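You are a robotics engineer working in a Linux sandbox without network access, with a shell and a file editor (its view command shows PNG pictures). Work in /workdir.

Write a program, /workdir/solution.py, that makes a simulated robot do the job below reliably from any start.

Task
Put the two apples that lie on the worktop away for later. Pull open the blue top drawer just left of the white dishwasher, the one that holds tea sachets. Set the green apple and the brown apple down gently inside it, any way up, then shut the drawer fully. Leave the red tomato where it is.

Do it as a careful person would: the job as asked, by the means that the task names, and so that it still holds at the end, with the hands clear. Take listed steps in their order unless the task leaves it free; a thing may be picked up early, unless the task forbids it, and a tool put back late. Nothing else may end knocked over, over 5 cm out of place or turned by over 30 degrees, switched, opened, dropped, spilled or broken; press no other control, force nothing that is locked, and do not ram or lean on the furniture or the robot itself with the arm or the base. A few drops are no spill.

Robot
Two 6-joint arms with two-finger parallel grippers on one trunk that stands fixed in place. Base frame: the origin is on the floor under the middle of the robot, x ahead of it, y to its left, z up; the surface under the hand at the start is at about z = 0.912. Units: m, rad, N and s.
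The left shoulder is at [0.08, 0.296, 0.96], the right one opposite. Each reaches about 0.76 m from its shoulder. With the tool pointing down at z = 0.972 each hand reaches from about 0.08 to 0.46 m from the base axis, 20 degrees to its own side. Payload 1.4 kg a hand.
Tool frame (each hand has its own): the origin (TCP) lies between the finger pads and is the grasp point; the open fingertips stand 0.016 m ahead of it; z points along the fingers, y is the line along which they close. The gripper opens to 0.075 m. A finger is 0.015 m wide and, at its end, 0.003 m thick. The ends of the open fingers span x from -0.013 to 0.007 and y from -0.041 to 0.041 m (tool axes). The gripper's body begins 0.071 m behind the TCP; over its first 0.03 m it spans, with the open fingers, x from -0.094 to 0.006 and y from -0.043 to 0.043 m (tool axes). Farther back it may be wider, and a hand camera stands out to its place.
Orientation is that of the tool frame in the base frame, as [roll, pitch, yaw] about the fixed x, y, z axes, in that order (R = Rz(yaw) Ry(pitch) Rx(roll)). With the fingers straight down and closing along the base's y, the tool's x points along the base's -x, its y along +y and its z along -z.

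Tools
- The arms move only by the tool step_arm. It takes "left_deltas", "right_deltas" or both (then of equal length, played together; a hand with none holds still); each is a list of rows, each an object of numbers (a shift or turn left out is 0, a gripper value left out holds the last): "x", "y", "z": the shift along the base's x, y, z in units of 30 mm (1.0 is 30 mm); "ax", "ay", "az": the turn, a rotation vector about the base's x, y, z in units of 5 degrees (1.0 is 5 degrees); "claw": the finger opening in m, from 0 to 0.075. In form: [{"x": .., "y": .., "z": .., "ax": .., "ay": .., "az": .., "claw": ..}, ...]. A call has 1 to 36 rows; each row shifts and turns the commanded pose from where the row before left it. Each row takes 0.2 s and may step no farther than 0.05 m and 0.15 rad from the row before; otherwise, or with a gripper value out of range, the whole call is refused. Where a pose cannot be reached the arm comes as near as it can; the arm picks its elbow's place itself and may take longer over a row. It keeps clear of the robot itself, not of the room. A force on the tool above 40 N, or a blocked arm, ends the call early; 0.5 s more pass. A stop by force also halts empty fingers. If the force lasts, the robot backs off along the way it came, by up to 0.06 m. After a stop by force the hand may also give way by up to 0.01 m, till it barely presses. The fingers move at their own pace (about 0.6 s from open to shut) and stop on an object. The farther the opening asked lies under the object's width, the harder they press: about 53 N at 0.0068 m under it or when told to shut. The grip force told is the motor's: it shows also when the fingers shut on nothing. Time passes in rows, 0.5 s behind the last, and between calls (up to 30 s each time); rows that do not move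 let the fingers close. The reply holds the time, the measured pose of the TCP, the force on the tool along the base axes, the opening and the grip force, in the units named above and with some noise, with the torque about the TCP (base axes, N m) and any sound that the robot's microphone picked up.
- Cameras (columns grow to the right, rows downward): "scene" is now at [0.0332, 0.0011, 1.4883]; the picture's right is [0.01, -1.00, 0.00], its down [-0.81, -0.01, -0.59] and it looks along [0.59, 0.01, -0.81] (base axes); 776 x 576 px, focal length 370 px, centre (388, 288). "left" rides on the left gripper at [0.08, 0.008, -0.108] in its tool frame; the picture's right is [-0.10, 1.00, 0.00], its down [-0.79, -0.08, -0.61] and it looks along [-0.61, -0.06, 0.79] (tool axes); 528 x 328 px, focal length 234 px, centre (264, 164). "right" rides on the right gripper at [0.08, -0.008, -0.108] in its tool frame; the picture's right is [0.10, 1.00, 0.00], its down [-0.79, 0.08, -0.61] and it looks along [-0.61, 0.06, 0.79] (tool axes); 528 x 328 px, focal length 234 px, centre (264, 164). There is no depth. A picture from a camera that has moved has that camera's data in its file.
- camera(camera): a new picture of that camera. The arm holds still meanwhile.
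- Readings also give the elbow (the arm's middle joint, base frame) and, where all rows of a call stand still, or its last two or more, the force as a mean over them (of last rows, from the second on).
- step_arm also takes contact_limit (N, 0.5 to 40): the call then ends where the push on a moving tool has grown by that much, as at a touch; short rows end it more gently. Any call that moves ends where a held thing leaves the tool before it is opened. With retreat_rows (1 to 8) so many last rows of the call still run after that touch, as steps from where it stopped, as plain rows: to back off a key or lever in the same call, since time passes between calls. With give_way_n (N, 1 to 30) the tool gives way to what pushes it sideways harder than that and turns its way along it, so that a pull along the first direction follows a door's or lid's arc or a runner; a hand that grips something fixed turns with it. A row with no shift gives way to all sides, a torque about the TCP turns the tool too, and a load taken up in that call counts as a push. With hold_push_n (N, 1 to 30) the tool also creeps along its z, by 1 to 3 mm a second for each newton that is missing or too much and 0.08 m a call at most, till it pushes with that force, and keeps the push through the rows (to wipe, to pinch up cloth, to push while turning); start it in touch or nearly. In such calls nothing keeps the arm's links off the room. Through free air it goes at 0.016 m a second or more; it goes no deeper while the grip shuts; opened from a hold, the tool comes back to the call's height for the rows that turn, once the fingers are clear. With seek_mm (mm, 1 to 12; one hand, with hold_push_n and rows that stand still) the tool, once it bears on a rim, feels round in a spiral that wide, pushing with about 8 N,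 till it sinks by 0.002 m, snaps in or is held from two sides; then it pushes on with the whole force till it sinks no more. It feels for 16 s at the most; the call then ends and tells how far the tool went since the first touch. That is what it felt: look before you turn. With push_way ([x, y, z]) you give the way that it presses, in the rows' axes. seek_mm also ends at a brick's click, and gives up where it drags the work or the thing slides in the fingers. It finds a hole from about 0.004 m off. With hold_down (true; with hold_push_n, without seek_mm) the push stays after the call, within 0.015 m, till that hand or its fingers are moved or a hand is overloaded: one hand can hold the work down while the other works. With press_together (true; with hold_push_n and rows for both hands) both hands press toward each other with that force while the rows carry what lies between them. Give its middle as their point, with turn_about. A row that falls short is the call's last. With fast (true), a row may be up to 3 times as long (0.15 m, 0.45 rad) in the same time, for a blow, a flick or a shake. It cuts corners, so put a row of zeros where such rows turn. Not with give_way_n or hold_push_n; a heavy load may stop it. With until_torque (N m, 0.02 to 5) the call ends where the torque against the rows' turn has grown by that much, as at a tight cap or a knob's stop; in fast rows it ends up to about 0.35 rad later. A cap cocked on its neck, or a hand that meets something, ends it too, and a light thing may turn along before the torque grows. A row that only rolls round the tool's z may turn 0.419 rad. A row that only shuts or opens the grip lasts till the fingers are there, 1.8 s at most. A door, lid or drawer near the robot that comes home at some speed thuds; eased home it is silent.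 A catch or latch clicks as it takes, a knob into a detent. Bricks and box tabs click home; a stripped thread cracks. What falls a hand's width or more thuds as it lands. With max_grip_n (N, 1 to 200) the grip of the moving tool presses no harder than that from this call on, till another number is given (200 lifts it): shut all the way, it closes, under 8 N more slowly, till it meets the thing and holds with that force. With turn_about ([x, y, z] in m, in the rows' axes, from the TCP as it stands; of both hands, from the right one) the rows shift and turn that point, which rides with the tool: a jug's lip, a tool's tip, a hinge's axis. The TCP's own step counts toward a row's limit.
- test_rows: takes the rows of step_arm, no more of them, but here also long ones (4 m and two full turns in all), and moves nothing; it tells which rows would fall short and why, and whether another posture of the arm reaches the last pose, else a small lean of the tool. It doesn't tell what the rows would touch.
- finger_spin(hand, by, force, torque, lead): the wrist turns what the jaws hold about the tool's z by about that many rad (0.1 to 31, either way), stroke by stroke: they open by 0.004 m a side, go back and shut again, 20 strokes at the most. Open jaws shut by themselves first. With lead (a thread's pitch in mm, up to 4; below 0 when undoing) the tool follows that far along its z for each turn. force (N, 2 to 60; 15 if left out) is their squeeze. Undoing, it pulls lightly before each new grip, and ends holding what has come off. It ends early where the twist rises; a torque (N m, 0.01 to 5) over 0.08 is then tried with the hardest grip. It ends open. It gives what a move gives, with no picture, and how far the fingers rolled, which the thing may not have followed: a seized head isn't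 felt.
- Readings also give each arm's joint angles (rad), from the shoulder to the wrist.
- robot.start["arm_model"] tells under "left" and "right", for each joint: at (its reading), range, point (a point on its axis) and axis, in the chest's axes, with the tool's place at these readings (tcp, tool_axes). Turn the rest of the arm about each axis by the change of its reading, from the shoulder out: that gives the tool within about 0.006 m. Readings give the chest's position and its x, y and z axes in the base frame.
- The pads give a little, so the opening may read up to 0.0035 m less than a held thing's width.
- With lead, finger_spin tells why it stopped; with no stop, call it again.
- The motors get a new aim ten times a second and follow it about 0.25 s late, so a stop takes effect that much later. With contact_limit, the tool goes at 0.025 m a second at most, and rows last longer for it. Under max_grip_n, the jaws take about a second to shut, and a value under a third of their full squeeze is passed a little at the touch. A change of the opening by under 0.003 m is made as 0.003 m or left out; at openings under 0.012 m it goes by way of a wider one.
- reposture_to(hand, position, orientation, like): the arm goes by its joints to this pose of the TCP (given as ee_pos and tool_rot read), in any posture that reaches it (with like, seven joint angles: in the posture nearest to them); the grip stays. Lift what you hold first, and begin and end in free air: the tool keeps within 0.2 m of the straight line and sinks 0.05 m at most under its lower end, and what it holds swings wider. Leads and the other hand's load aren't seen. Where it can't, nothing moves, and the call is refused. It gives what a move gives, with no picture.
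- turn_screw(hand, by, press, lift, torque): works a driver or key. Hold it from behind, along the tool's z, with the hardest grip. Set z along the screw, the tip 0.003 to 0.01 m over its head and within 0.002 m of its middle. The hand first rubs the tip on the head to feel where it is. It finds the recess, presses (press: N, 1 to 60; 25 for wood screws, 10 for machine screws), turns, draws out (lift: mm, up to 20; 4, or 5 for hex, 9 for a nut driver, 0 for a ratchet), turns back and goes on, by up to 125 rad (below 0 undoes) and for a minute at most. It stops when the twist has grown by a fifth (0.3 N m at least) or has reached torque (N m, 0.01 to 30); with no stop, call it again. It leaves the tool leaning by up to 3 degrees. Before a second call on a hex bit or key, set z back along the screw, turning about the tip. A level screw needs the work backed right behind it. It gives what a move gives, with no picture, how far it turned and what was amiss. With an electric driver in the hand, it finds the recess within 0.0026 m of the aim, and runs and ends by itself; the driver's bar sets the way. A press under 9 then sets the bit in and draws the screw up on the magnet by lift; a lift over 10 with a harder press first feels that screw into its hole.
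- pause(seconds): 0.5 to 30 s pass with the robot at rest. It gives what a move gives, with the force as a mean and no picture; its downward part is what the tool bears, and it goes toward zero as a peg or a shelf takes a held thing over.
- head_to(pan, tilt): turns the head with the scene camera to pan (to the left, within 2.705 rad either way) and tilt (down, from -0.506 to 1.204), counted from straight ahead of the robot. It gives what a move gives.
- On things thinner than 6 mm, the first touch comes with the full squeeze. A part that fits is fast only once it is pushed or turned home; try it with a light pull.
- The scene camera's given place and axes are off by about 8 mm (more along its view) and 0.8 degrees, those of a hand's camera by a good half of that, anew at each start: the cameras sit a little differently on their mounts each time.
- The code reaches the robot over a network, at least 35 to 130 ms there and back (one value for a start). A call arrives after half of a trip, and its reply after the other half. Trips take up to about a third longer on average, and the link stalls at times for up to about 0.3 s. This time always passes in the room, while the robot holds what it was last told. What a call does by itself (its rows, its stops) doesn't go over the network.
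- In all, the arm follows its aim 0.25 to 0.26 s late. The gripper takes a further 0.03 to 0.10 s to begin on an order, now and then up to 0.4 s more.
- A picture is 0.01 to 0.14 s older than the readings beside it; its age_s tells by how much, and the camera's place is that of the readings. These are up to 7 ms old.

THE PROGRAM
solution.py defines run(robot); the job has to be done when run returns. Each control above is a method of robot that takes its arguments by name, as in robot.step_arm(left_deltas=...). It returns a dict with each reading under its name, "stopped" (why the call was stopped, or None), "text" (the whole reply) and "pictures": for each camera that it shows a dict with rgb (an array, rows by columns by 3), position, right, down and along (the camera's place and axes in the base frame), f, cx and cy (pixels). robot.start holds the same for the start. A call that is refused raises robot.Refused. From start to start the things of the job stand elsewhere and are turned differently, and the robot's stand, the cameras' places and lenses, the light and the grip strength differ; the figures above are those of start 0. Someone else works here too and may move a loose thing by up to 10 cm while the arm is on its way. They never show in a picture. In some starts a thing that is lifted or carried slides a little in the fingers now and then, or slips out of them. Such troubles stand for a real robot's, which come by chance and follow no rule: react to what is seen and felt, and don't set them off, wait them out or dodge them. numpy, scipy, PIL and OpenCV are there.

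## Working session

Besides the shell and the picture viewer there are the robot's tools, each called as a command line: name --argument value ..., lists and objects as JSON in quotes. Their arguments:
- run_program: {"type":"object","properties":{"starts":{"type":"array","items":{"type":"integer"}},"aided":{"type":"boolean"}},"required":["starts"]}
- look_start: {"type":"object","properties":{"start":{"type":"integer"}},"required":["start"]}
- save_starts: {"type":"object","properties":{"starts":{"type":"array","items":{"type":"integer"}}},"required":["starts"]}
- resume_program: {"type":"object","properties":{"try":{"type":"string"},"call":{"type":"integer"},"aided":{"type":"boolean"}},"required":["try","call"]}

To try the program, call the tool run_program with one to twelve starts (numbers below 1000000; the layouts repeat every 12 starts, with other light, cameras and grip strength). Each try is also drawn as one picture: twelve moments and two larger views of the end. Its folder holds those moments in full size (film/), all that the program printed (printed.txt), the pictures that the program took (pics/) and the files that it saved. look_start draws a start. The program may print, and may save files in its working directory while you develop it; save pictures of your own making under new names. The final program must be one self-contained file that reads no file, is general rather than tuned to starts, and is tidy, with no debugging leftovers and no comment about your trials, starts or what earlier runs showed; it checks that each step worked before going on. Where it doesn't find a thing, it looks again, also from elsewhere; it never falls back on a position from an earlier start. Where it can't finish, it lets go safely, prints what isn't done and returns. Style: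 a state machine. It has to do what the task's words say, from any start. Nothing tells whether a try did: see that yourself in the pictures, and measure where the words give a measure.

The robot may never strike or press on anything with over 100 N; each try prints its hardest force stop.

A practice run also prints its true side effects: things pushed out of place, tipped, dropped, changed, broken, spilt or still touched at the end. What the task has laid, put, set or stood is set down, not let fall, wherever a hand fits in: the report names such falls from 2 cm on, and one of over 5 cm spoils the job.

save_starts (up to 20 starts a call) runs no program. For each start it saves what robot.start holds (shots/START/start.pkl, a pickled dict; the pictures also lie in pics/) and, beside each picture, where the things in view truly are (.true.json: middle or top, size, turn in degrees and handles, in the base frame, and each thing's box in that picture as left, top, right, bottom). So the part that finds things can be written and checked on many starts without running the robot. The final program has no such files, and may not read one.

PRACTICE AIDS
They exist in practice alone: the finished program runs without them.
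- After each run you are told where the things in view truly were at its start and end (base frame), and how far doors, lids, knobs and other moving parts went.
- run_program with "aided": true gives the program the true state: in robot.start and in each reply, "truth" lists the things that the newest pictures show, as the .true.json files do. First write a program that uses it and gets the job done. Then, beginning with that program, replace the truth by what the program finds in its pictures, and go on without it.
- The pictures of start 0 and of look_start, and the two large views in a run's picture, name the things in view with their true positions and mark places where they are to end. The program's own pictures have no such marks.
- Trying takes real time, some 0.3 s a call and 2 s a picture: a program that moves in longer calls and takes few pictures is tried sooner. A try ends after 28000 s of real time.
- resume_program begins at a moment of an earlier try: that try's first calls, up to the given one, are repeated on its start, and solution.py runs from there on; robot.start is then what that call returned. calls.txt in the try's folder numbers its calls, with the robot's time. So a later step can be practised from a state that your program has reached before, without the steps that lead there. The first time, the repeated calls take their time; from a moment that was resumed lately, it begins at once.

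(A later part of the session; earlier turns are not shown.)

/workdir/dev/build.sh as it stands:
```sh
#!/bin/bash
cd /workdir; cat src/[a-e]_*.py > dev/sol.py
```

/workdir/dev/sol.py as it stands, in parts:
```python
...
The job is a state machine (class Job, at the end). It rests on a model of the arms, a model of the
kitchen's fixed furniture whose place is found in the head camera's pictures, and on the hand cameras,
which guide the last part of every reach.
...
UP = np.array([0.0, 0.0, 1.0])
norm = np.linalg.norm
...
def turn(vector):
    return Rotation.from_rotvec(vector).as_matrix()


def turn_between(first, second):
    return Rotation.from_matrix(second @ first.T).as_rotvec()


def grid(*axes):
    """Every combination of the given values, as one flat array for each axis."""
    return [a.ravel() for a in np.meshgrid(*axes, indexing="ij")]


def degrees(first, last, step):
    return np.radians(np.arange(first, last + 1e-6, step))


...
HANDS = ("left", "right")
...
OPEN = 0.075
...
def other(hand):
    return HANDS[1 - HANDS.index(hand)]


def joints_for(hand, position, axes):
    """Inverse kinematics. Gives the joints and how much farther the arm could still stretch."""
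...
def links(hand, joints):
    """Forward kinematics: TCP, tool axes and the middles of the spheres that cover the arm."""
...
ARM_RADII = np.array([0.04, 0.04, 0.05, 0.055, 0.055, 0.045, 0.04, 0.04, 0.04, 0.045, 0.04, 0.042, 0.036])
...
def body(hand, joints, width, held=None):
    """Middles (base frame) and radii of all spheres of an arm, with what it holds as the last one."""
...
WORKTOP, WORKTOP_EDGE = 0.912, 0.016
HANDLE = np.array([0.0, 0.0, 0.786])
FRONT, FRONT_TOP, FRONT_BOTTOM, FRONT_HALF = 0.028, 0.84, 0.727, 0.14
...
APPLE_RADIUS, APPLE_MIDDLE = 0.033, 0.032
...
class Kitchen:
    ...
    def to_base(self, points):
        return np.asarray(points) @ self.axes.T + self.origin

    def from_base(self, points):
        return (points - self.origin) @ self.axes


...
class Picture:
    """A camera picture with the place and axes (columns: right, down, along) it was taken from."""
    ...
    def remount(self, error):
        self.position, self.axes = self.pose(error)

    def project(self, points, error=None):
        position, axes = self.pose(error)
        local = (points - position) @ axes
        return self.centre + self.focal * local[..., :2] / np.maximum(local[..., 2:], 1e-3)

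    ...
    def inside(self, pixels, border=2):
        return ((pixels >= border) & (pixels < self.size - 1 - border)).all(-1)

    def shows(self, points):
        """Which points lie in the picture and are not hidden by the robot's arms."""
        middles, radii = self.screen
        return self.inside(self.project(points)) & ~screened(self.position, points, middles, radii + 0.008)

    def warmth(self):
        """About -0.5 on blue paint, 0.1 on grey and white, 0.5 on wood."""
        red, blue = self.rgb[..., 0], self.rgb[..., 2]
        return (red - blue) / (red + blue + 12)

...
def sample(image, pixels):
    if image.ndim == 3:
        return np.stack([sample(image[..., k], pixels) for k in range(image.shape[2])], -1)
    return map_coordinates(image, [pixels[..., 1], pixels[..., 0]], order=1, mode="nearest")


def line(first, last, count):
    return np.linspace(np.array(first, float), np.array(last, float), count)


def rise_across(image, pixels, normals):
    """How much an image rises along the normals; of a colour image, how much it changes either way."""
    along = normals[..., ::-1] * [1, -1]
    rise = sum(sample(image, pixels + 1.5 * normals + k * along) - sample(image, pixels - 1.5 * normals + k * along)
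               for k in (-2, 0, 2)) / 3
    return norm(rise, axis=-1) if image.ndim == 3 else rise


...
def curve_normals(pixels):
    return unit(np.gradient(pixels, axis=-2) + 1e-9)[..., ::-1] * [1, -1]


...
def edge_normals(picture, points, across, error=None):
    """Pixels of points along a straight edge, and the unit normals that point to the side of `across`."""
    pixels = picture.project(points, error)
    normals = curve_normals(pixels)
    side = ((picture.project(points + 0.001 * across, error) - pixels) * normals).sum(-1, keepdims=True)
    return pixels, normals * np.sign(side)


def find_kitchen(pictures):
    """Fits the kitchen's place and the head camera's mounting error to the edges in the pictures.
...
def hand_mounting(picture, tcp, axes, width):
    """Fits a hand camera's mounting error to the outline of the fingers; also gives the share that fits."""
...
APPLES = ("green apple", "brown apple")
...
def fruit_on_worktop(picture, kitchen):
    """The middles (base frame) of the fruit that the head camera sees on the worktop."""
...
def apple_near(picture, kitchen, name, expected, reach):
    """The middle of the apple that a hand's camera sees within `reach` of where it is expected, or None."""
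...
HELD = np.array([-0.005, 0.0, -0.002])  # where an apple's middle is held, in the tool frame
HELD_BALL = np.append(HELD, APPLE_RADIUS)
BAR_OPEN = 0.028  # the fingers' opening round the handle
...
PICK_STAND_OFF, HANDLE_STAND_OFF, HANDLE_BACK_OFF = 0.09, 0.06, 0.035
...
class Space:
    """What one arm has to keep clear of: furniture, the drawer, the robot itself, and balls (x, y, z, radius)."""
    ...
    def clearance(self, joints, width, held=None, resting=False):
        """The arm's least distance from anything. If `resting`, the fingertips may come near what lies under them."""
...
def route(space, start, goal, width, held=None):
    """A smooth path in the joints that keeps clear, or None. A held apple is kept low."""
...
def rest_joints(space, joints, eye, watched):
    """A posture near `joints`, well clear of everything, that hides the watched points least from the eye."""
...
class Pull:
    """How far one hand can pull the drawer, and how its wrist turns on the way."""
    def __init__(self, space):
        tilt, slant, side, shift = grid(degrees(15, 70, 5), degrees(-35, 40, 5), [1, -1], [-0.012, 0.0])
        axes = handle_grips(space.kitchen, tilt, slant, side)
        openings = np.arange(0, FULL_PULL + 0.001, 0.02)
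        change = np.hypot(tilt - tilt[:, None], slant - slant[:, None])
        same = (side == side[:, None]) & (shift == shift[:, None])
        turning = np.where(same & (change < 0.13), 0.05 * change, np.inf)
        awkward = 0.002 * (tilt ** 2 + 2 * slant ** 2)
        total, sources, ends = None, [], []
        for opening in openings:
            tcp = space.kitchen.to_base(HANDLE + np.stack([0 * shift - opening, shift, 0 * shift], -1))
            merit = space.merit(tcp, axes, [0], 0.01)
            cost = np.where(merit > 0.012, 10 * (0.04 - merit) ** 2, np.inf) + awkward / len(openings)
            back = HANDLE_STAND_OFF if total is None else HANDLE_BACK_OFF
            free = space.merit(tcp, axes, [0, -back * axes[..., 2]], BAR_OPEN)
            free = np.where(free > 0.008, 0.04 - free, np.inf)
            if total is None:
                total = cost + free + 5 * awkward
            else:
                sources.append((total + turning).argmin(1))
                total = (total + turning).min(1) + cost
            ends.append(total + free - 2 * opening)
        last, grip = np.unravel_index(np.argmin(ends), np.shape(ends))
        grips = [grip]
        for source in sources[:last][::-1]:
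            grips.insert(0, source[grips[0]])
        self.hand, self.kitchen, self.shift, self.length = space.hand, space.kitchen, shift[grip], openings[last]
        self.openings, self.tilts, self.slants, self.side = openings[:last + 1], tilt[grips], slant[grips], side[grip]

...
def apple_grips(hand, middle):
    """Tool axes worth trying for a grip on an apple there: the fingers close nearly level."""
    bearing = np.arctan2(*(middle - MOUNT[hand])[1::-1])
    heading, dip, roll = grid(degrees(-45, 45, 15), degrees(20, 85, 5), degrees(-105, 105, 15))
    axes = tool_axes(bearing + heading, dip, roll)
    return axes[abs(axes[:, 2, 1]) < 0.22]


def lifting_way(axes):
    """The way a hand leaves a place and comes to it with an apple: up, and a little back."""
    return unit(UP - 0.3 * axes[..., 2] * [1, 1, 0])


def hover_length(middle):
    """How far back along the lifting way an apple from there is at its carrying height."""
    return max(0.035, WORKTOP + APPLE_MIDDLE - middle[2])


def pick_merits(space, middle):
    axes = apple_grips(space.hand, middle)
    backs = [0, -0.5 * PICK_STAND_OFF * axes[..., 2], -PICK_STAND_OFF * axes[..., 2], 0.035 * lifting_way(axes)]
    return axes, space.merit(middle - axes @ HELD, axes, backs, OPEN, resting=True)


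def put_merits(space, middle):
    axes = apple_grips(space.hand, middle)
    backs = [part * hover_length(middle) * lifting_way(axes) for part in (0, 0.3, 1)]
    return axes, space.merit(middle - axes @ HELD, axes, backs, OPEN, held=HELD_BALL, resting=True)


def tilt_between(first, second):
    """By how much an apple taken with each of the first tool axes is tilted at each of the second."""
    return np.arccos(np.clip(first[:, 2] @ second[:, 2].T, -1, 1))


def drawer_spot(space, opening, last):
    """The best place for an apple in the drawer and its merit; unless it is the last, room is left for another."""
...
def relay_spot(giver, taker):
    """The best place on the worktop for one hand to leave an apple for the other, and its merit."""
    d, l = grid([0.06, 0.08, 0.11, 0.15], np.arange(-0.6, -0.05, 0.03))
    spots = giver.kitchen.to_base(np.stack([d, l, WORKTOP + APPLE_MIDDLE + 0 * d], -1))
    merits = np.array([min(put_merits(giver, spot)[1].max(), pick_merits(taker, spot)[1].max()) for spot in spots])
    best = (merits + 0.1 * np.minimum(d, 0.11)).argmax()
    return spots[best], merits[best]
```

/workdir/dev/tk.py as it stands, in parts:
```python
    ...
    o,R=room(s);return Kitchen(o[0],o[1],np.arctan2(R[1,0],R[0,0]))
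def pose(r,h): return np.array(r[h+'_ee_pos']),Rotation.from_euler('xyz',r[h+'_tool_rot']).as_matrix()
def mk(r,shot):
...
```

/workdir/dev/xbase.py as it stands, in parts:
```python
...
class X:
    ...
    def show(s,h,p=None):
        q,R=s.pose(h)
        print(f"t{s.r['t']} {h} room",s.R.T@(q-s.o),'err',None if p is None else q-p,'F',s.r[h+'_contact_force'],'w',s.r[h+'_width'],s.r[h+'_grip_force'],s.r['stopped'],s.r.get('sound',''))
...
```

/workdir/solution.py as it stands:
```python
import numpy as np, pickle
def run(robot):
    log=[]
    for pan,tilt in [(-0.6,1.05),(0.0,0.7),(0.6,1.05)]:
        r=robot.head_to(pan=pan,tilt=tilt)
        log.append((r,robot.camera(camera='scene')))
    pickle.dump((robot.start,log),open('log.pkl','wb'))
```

```bash
cd /workdir; sed -i 's/0.05 \* change, np.inf/0.15 * change, np.inf/' src/d_plan.py
cat >> src/c_things.py <<'E'


# -------------------------------------------------------------------------------- finding the drawer

def bar_points(opening):
    """The middle line of the handle's bowed bar, in the kitchen's axes."""
    l = np.linspace(-0.048, 0.048, 25)
    return HANDLE + np.stack([2.85 * l ** 2 - opening, l, 0 * l], -1)


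def bar_contrast(image, picture, bars, gap):
    """How much warmer each bar is than what lies `gap` to either side of it."""
    pixels = picture.project(bars)
    aside = curve_normals(pixels) * gap * picture.focal / norm(bars - picture.position, axis=-1, keepdims=True)
    sides = np.maximum(sample(image, pixels + aside), sample(image, pixels - aside))
    return (np.tanh((sample(image, pixels) - sides) / 0.3) * picture.inside(pixels)).mean(-1)


def handle_offset(picture, kitchen, opening, closing, expected):
    """How far from its place a hand's camera sees the handle, or None. `closing` is the way the fingers close."""
    image = cv2.GaussianBlur(picture.warmth(), (0, 0), 1.5)
    ways = np.array([closing, kitchen.leftward, np.cross(closing, kitchen.leftward)])
    steps = np.stack(grid(np.arange(-0.03, 0.0301, 0.001), np.arange(-0.024, 0.0241, 0.004), [-0.008, 0, 0.008]), -1)
    offsets = expected + steps @ ways
    score = bar_contrast(image, picture, kitchen.to_base(bar_points(opening)) + offsets[:, None], 0.008)
    best = (score - 40 * (steps[:, 1] ** 2 + 4 * steps[:, 2] ** 2)).argmax()
    return offsets[best] if score[best] > 0.3 else None


def drawer_opening(picture, kitchen):
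    """How far the drawer stands open in a picture of the head camera, or None if it is not seen."""
    image = picture.warmth()
    openings = np.arange(-0.01, 0.35, 0.001)
    pulled = -openings[:, None, None] * kitchen.inward
    score = 0
    for first, last, across, least in (
            ((FRONT, -0.13, FRONT_BOTTOM), (FRONT, 0.13, FRONT_BOTTOM), -UP, -1),
            ((FRONT + 0.019, -FRONT_HALF, 0.735), (FRONT + 0.019, -FRONT_HALF, 0.82), kitchen.inward, -1),
            ((FRONT + 0.019, -0.11, FRONT_TOP), (FRONT + 0.019, 0.11, FRONT_TOP), kitchen.inward, 0.02)):
        points = kitchen.to_base(line(first, last, 16)) + pulled
        rise = rise_across(image, *edge_normals(picture, points, across))
        score = score + (np.tanh(rise / 0.4) * picture.shows(points)).mean(1) * (openings > least)
    return openings[score.argmax()] if score.max() > 0.5 else None
E
cat > src/e_job.py <<'E'


# -------------------------------------------------------------------------------------------- moving

class Trouble(Exception):
    """A step did not work."""


class Rig:
    """The robot's arms and cameras. Moves start from the measured pose, so the joints' sag is carried along."""

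    def __init__(self, robot):
        self.robot, self.readings = robot, robot.start
        self.mounting = {camera: np.zeros(6) for camera in HANDS + ("scene",)}
        self.mounting_fit = {hand: 0.5 for hand in HANDS}

    def pose(self, hand):
        return (np.array(self.readings[hand + "_ee_pos"]),
                Rotation.from_euler("xyz", self.readings[hand + "_tool_rot"]).as_matrix())

    def joints(self, hand):
        return joints_for(hand, *self.pose(hand))[0]

    def width(self, hand):
        return self.readings[hand + "_width"]

    def spheres(self, hand):
        return body(hand, self.joints(hand), self.width(hand))

    def step(self, hand, tcps, axes, claw=None, **options):
        """Plays the steps between these poses as rows. Returns why the arm stopped early, or None."""
        rows = []
        for k in range(len(tcps) - 1):
            values = np.concatenate([(tcps[k + 1] - tcps[k]) / 0.03, np.degrees(turn_between(*axes[k:k + 2])) / 5])
            rows.append(dict(zip(("x", "y", "z", "ax", "ay", "az"), values.tolist())))
            if claw is not None:
                rows[-1]["claw"] = claw
        for k in range(0, len(rows), 36):
            self.readings = self.robot.step_arm(**{hand + "_deltas": rows[k:k + 36]}, **options)
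            if self.readings["stopped"]:
                return self.readings["stopped"]
        return None

    def straight(self, hand, tcp, axes=None, pace=0.015, **options):
        """Moves in a straight line, `pace` a row."""
        start, start_axes = self.pose(hand)
        twist = np.zeros(3) if axes is None else turn_between(start_axes, axes)
        count = int(max(norm(tcp - start) / pace, norm(twist) / 0.08)) + 1
        parts = np.linspace(0, 1, count + 1)[:, None]
        return self.step(hand, start + parts * (tcp - start), turn(parts * twist) @ start_axes, **options)

    def shift(self, hand, by, **options):
        return self.straight(hand, self.pose(hand)[0] + by, **options)

    def reach(self, hand, tcp, axes, within=0.004, **options):
        """Moves in a straight line through free air, and then makes up for the joints' friction."""
        for _ in range(4):
            stopped = self.straight(hand, tcp, axes, **options)
            if stopped:
                raise Trouble(f"the {hand} arm was stopped: {stopped}")
            off = norm(self.pose(hand)[0] - tcp)
            if off < within:
                break
            if off > 0.035:
                raise Trouble(f"the {hand} arm fell short")

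    def follow(self, hand, path, pace, claw=None):
        """Follows a path in the joints, `pace` a row."""
        tcps, axes, _ = links(hand, path)
        turns = Rotation.from_matrix(axes[1:] @ np.swapaxes(axes[:-1], 1, 2)).magnitude()
        rows = np.maximum(norm(np.diff(tcps, axis=0), axis=-1) / pace, turns / 0.11)
        clock = np.concatenate([[0], np.cumsum(rows + 1e-6)])
        ticks = np.linspace(0, clock[-1], int(clock[-1]) + 2)
        tcps, axes, _ = links(hand, np.stack([np.interp(ticks, clock, joint) for joint in path.T], -1))
        stopped = self.step(hand, tcps, axes, claw)
        if stopped:
            raise Trouble(f"the {hand} arm was stopped: {stopped}")

    def claw(self, hand, width, **options):
        self.readings = self.robot.step_arm(**{hand + "_deltas": [{"claw": width}]}, **options)

    def head_to(self, pan, tilt):
        self.readings = self.robot.head_to(pan=float(pan), tilt=float(tilt))

    def picture(self, camera):
        """A new picture, with the camera's mounting error allowed for. A hand's camera is first tried on its fingers."""
        picture = Picture(self.robot.camera(camera=camera)["pictures"][camera])
        if camera == "scene":
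            picture.screen = tuple(np.concatenate(part) for part in zip(*map(self.spheres, HANDS)))
        elif self.mounting_fit[camera] < 0.95:
            error, fit = hand_mounting(picture, *self.pose(camera), self.width(camera))
            if fit > self.mounting_fit[camera]:
                self.mounting[camera], self.mounting_fit[camera] = error, fit
        picture.remount(self.mounting[camera])
        return picture


# ------------------------------------------------------------------------------------------- the job

HEAD = np.array([0.03, 0.0, 1.49])
HEAD_VIEWS = ((0.6, 1.05), (0.0, 0.7), (-0.6, 1.05), (-0.3, 0.85), (0.3, 0.85), (0.0, 1.15))
APPLE_GRIP, HANDLE_GRIP = 25, 200
ENOUGH = 0.007


class Job:
    """The state machine: each state is a method that does one step and returns the next state."""

    def __init__(self, robot):
        self.rig = Rig(robot)
        self.kitchen = self.pull = None
        self.opening = 0.0
        self.handle_offset = np.zeros(3)
        self.on_handle = False
        self.fruit = {}
        self.stowed = []
        self.apple = self.hand = self.goal = self.into_drawer = self.held = None

    def run(self):
        state = self.survey
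        while state is not None:
            state = state()

    # What the states share.

    def space(self, hand, without=None):
        middles, radii = self.rig.spheres(other(hand))
        balls = [np.append(middle, radius) for middle, radius in zip(middles, radii)]
        balls = balls[:len(ARM_RADII)] + [ball + [0, 0, 0, 0.01] for ball in balls[len(ARM_RADII)::2]]
        balls += [np.append(middle, APPLE_RADIUS) for name, middle in self.fruit.items() if name != without]
        return Space(hand, self.kitchen, self.opening, balls)

    def travel(self, space, goal, width=OPEN):
        path = route(space, self.rig.joints(space.hand), goal, max(width, self.rig.width(space.hand)))
        if path is None:
            raise Trouble(f"no clear way for the {space.hand} arm")
        self.rig.follow(space.hand, path, 0.035, width)

    def park(self, hand):
        space = self.space(hand)
        space.boxes["fruit"] = (WORKTOP_EDGE, 0.6, -0.8, 0.0, 0.9, WORKTOP + 0.07)
        d, l = grid(np.arange(0.05, 0.4, 0.08), np.arange(-0.75, -0.1, 0.08))
        watched = [np.stack([d, l, WORKTOP + 0 * d], -1)]
        d, l = grid(np.linspace(FRONT - self.opening, FRONT, 5), np.linspace(-FRONT_HALF, FRONT_HALF, 5))
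        watched.append(np.stack([d, l, HANDLE[2] + 0 * d], -1))
        joints = self.rig.joints(hand)
        goal = rest_joints(space, joints, HEAD, self.kitchen.to_base(np.vstack(watched)))
        if norm(goal - joints) > 0.1:
            self.travel(space, goal)

    def overview(self):
        for hand in HANDS:
            if not (self.on_handle and hand == self.pull.hand):
                self.park(hand)
        return self.rig.picture("scene")

    def measured_opening(self):
        return (self.kitchen.origin + self.handle_offset - self.rig.pose(self.pull.hand)[0]) @ self.kitchen.inward

    def slide(self, to, pace, **options):
        """Moves the aim of the hand on the handle along the runners."""
        openings = np.linspace(self.aim, to, int(abs(to - self.aim) / pace) + 2)
        tcps, axes = map(np.array, zip(*map(self.pull.pose, openings)))
        stopped = self.rig.step(self.pull.hand, tcps, axes, **options)
        self.aim, self.opening = to, self.measured_opening()
        if stopped:
            raise Trouble(f"the drawer did not follow: {stopped}")

    def let_go_of_handle(self):
        hand = self.pull.hand
        tcp, axes = self.rig.pose(hand)
        self.rig.claw(hand, BAR_OPEN)
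        self.on_handle = False
        self.handle_offset = tcp - self.pull.pose(self.opening)[0]
        upper = axes[:, 1] * self.pull.side
        self.rig.reach(hand, tcp - HANDLE_BACK_OFF * (axes[:, 2] - 0.15 * upper), axes, within=0.02, pace=0.008)

    # The states.

    def survey(self):
        pictures = []
        for views in (HEAD_VIEWS[:3], HEAD_VIEWS[3:]):
            for view in views:
                self.rig.head_to(*view)
                pictures.append(self.rig.picture("scene"))
            kitchen, error, share = find_kitchen(pictures)
            if share > 0.6:
                break
        else:
            raise Trouble("the kitchen was not recognised")
        self.kitchen, self.rig.mounting["scene"] = kitchen, error
        way = kitchen.to_base([0.05, -0.3, WORKTOP]) - HEAD
        self.rig.head_to(np.arctan2(way[1], way[0]), np.arctan2(-way[2], np.hypot(*way[:2])))
        self.pull = max((Pull(Space(hand, kitchen, None, [])) for hand in HANDS), key=lambda pull: pull.length)
        self.fruit = fruit_on_worktop(self.overview(), kitchen)
        return self.take_handle

    def take_handle(self):
        hand = self.pull.hand
        tcp, axes = self.pull.pose(self.opening)
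        stand_offs = (HANDLE_STAND_OFF, 0.03) if self.opening < 0.02 else (HANDLE_BACK_OFF,)
        self.travel(self.space(hand), joints_for(hand, tcp + self.handle_offset - stand_offs[0] * axes[:, 2], axes)[0],
                    BAR_OPEN)
        for stand_off in stand_offs:
            self.rig.reach(hand, tcp + self.handle_offset - stand_off * axes[:, 2], axes)
            seen = handle_offset(self.rig.picture(hand), self.kitchen, self.opening, axes[:, 1], self.handle_offset)
            if seen is not None and self.opening < 0.02:
                self.handle_offset = seen
        self.rig.reach(hand, tcp + self.handle_offset - 0.022 * axes[:, 2], axes, within=0.002)
        if self.rig.shift(hand, 0.027 * axes[:, 2], pace=0.005, contact_limit=10):
            self.rig.shift(hand, -0.003 * axes[:, 2])
        self.rig.claw(hand, 0.0, max_grip_n=HANDLE_GRIP)
        if not 0.003 < self.rig.width(hand) < 0.016:
            raise Trouble("the fingers missed the handle")
        self.on_handle, self.aim = True, self.opening
        self.handle_offset = self.rig.pose(hand)[0] - tcp
        return self.push_drawer if len(self.stowed) == 2 else self.pull_drawer

    def pull_drawer(self):
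        while self.opening < self.pull.length - 0.005 and self.aim < self.pull.length + 0.04:
            self.slide(self.aim + min(0.06, self.pull.length - self.opening), 0.01)
        return self.choose

    def choose(self):
        picture = self.overview()
        self.fruit.update(fruit_on_worktop(picture, self.kitchen))
        drawer_opening(picture, self.kitchen)
        left = [name for name in APPLES if name not in self.stowed]
        if not left:
            return self.push_drawer if self.on_handle else self.take_handle
        self.apple = left[0]
        spaces = {hand: self.space(hand, self.apple) for hand in HANDS}
        for space in spaces.values():
            space.balls = space.balls[len(space.balls) - len(self.fruit) + 1:]
        picks = {hand: pick_merits(spaces[hand], self.fruit[self.apple])[1].max() for hand in HANDS}
        stows = {hand: drawer_spot(spaces[hand], self.opening, len(left) == 1) for hand in HANDS}
        options = []
        for hand in HANDS:
            busy = self.on_handle and hand == self.pull.hand
            options.append((min(picks[hand], stows[hand][1], 0.015) - 0.003 * busy, hand, stows[hand][0], True))
        if max(option[0] for option in options) < ENOUGH:
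            for hand in HANDS:
                if min(picks[hand], stows[other(hand)][1]) > 0:
                    spot, merit = relay_spot(spaces[hand], spaces[other(hand)])
                    options.append((min(picks[hand], merit, stows[other(hand)][1], 0.015) - 0.008, hand, spot, False))
        merit, self.hand, self.goal, self.into_drawer = max(options, key=lambda option: option[0])
        if self.on_handle and self.hand == self.pull.hand:
            self.let_go_of_handle()
        return self.pick

    def pick(self):
        hand, middle = self.hand, self.fruit[self.apple]
        space = self.space(hand, self.apple)
        grips, merits = pick_merits(space, middle)
        puts, put_merit = put_merits(space, self.goal)
        tilt = tilt_between(grips, puts)
        later = (np.minimum(put_merit, 0.025) - (0.015 if self.into_drawer else 0.3) * tilt).max(1)
        axes = grips[(np.minimum(merits, 0.03) + later - 0.01 * grips[:, 2, 2]).argmax()]
        ahead = axes[:, 2]
        self.travel(self.space(hand), joints_for(hand, middle - axes @ HELD - PICK_STAND_OFF * ahead, axes)[0])
        for stand_off, reach in ((PICK_STAND_OFF, 0.06), (0.045, 0.025), (0.022, 0.012)):
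            self.rig.reach(hand, middle - axes @ HELD - stand_off * ahead, axes, within=0.002 + 0.04 * stand_off)
            seen = apple_near(self.rig.picture(hand), self.kitchen, self.apple, middle, reach)
            if seen is None:
                raise Trouble("apple not seen")
            middle = seen
        self.rig.reach(hand, middle - axes @ HELD, axes, within=0.003, pace=0.008)
        self.rig.claw(hand, 0.0, max_grip_n=APPLE_GRIP)
        if self.rig.width(hand) < 0.05:
            raise Trouble("missed")
        tcp, self.pick_axes = self.rig.pose(hand)
        self.held = (middle - tcp) @ self.pick_axes
        self.rig.picture(hand)
        self.rig.reach(hand, tcp + 0.035 * lifting_way(axes), axes, within=0.008)
        return self.carry

    def carry(self):
        hand = self.hand
        space = self.space(hand, self.apple)
        puts, merits = put_merits(space, self.goal)
        tilt = tilt_between(self.pick_axes[None], puts)[0]
        axes = self.put_axes = puts[(merits - (0.008 if self.into_drawer else 0.3) * tilt).argmax()]
        hover = self.goal - axes @ HELD + hover_length(self.goal) * lifting_way(axes)
        stops = [joints_for(hand, hover, axes)[0]]
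        if self.into_drawer:
            corner = self.kitchen.to_base([0.04, -0.1, WORKTOP + APPLE_MIDDLE + 0.03])
            grips = apple_grips(hand, corner)
            merits = space.merit(corner - grips @ HELD, grips, [0], OPEN, held=HELD_BALL, resting=True)
            joints = joints_for(hand, corner - grips @ HELD, grips)[0]
            detour = norm(joints - stops[0], axis=-1) + norm(joints - self.rig.joints(hand), axis=-1)
            if merits.max() > 0.01:
                stops.insert(0, joints[(np.minimum(merits, 0.025) - 0.02 * detour).argmax()])
        legs = [route(space, start, goal, OPEN, HELD_BALL) for start, goal in zip([self.rig.joints(hand)] + stops, stops)]
        if any(leg is None for leg in legs):
            raise Trouble("no clear way")
        self.rig.follow(hand, np.vstack(legs), 0.02)
        self.rig.reach(hand, hover, axes)
        self.rig.picture("scene")
        self.rig.picture(hand)
        return self.set_down

    def set_down(self):
        hand, axes = self.hand, self.put_axes
        tcp, way = self.goal - axes @ HELD, lifting_way(axes)
        self.rig.reach(hand, tcp + 0.03 * way, axes)
        self.rig.picture("scene")
        self.rig.shift(hand, -0.012 * way, pace=0.005)
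        for _ in range(8):
            self.rig.shift(hand, -0.004 * UP, pace=0.005)
        self.rig.picture("scene")
        self.rig.claw(hand, OPEN)
        self.rig.reach(hand, tcp + 0.05 * way, axes, within=0.01, pace=0.008)
        self.rig.picture(hand)
        self.rig.reach(hand, tcp + max(hover_length(self.goal), 0.08) * way, axes, within=0.02)
        self.fruit[self.apple] = self.goal
        if self.into_drawer:
            self.stowed.append(self.apple)
        return self.choose

    def push_drawer(self):
        self.slide(0.03, 0.012)
        self.slide(0.0, 0.004)
        for _ in range(5):
            self.slide(self.aim - 0.004, 0.004)
        self.slide(self.aim + 0.01, 0.005)
        self.opening = 0.0
        self.let_go_of_handle()
        drawer_opening(self.overview(), self.kitchen)
        return None


def run(robot):
    Job(robot).run()
E
cat > dev/hooks.py <<'E'


# ======================= development logging (not part of the final program) =======================
import pickle as _pickle, time as _time, sys as _sys, traceback as _tb
np.set_printoptions(precision=4, suppress=True, linewidth=200)
_LOG = open("log.txt", "w"); _PICS = []; _JOB = [None]
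def _say(*a): print(*a, file=_LOG, flush=True)
class _Spy:
    def __init__(s, r): s.r = r; s.start = r.start; s.Refused = r.Refused; s.n = 0; s.last = r.start
    def __getattr__(s, name):
        f = getattr(s.r, name)
        def call(**kw):
            out = f(**kw); s.n += 1; j = _JOB[0]; k = j.kitchen
            fr = _sys._getframe(1); names = []
            while fr and len(names) < 3:
                if fr.f_locals.get("self") is j: names.append(fr.f_code.co_name)
                fr = fr.f_back
            tag = f"{s.n} {'<'.join(names[:-1] if names[-1]=='run' else names)}"
            if name == "camera":
                tr = {t["name"]: t for t in out.get("truth", [])}
                _PICS.append(dict(n=s.n, tag=tag, camera=kw["camera"], shot=out["pictures"][kw["camera"]], truth=tr, readings={a: b for a, b in s.last.items() if a not in ("pictures", "truth")},
                                  kitchen=k and (k.origin, k.heading), mounting=dict(j.rig.mounting), opening=j.opening, fruit=dict(j.fruit), offset=np.array(j.handle_offset)))
                _say(tag, "camera", kw["camera"], k and [(n[:6], k.from_base(np.array(t["centre"])).round(3).tolist()) for n, t in tr.items() if "apple" in n or n == "toaster drawer"])
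            else:
                for h in HANDS:
                    rows = kw.get(h + "_deltas")
                    if rows:
                        d = np.array([[r.get(a, 0) for a in "xyz"] for r in rows]).sum(0) * 0.03
                        p = np.array(out[h + "_ee_pos"]); dp = p - s.last[h + "_ee_pos"]
                        _say(tag, f"t{out['t']:.0f}", h[0], len(rows), "at", k.from_base(p), "cmd", (d @ k.axes * 1000).round(1), "got", (dp @ k.axes * 1000).round(1), "F", (np.array(out[h + "_contact_force"]) @ k.axes).round(0),
                             "w", out[h + "_width"], out[h + "_grip_force"], {a: b for a, b in kw.items() if "deltas" not in a} or "", out["stopped"] or "", out.get("sound") or "")
                if name != "test_rows": s.last = out
            return out
        return call
def _watch(name, show):
    f = globals()[name]
    def g(*a, **kw):
        t = _time.process_time(); out = f(*a, **kw); _say("   ", name, show(out, *a), f"{_time.process_time() - t:.1f}s"); return out
    globals()[name] = g
_kb = lambda v: None if v is None else _JOB[0].kitchen.from_base(v)
_watch("find_kitchen", lambda o, *a: (o[0].origin, np.degrees(o[0].heading), o[2]))
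_watch("hand_mounting", lambda o, *a: (o[0][:3] * 1000, o[1]))
_watch("fruit_on_worktop", lambda o, *a: {n: _kb(v) for n, v in o.items()})
_watch("apple_near", lambda o, *a: (_kb(o), None if o is None else (o - _JOB[0].rig.pose(_JOB[0].hand)[0]) @ _JOB[0].rig.pose(_JOB[0].hand)[1]))
_watch("handle_offset", lambda o, *a: None if o is None else o @ _JOB[0].kitchen.axes)
_watch("drawer_opening", lambda o, *a: (o, _JOB[0].opening))
_watch("drawer_spot", lambda o, *a: (a[0].hand, _kb(o[0]), round(o[1], 3)))
_watch("relay_spot", lambda o, *a: (a[0].hand, _kb(o[0]), round(o[1], 3)))
_watch("route", lambda o, *a: None if o is None else (o[-1].round(2), round(float(a[0].clearance(o, *a[3:]).min()), 3)))
def run(robot):
    job = _JOB[0] = Job(_Spy(robot))
    try:
        job.run()
    except Exception:
        _say(_tb.format_exc()); print(_tb.format_exc()[-600:])
    finally:
        _pickle.dump(_PICS, open("pics.pkl", "wb"))
E
cat > dev/mk.sh <<'E'
#!/bin/bash
cd /workdir; dev/build.sh; cat dev/sol.py dev/hooks.py > solution.py; python3 -m py_compile solution.py
E
chmod +x dev/mk.sh; dev/mk.sh
```

```text
(no output)
```

run_program --starts '[0]' --aided true

```text
start 0: the program ran to its end; ended at 159 s after 116 calls; force stops 0; side effects: none; picture: runs/008_start0/film.png
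truly, at the start (base frame, m): toaster drawer middle [0.811, -0.109, 0.771], slid to 0.0 (shut 0.0, open 0.34); greening apple middle [0.568, -0.22, 0.94], turned -19.0 degrees; russet apple middle [0.509, -0.315, 0.94], turned 74.0 degrees; dishwasher start button middle [0.229, -0.413, 0.806], slid to -0.0 (shut 0.0, open 0.002); dishwasher cancel button middle [0.275, -0.367, 0.806], slid to -0.0 (shut 0.0, open 0.002); dishwasher quick button middle [0.332, -0.31, 0.806], slid to -0.0 (shut 0.0, open 0.002); dishwasher normal button middle [0.36, -0.282, 0.806], slid to -0.0 (shut 0.0, open 0.002); dishwasher heavy button middle [0.388, -0.254, 0.806], slid to -0.0 (shut 0.0, open 0.002); plum tomato middle [0.626, -0.43, 0.932], turned -134.0 degrees
truly, at the end (base frame, m): toaster drawer middle [0.811, -0.109, 0.771], slid to 0.0 (shut 0.0, open 0.34); dishwasher start button middle [0.229, -0.413, 0.806], slid to -0.0 (shut 0.0, open 0.002); dishwasher heavy button middle [0.388, -0.254, 0.806], slid to -0.0 (shut 0.0, open 0.002); dishwasher cancel button middle [0.275, -0.367, 0.806], slid to -0.0 (shut 0.0, open 0.002)
truly, parts that move: toaster drawer slides from 0 (shut) to 340 (open) mm: 0 at the start, 0 to 291.6 on the way, 0 at the end; dishwasher start button slides from 0 (shut) to 2 (open) mm: -0 at the start, -0 to -0 on the way, -0 at the end; dishwasher cancel button slides from 0 (shut) to 2 (open) mm: -0 at the start, -0 to -0 on the way, -0 at the end; dishwasher quick button slides from 0 (shut) to 2 (open) mm: -0 at the start, -0 to -0 on the way, -0 at the end; dishwasher normal button slides from 0 (shut) to 2 (open) mm: -0 at the start, -0 to -0 on the way, -0 at the end; dishwasher heavy button slides from 0 (shut) to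 2 (open) mm: -0 at the start, -0 to -0 on the way, -0 at the end; disposer switch turns from -24 (shut) to 24 (open) degrees: -24 at the start, -24 to -24 on the way, -24 at the end; small pull-out board slides from 0 (shut) to 300 (open) mm: 0 at the start, 0 to 0 on the way, 0 at the end
```

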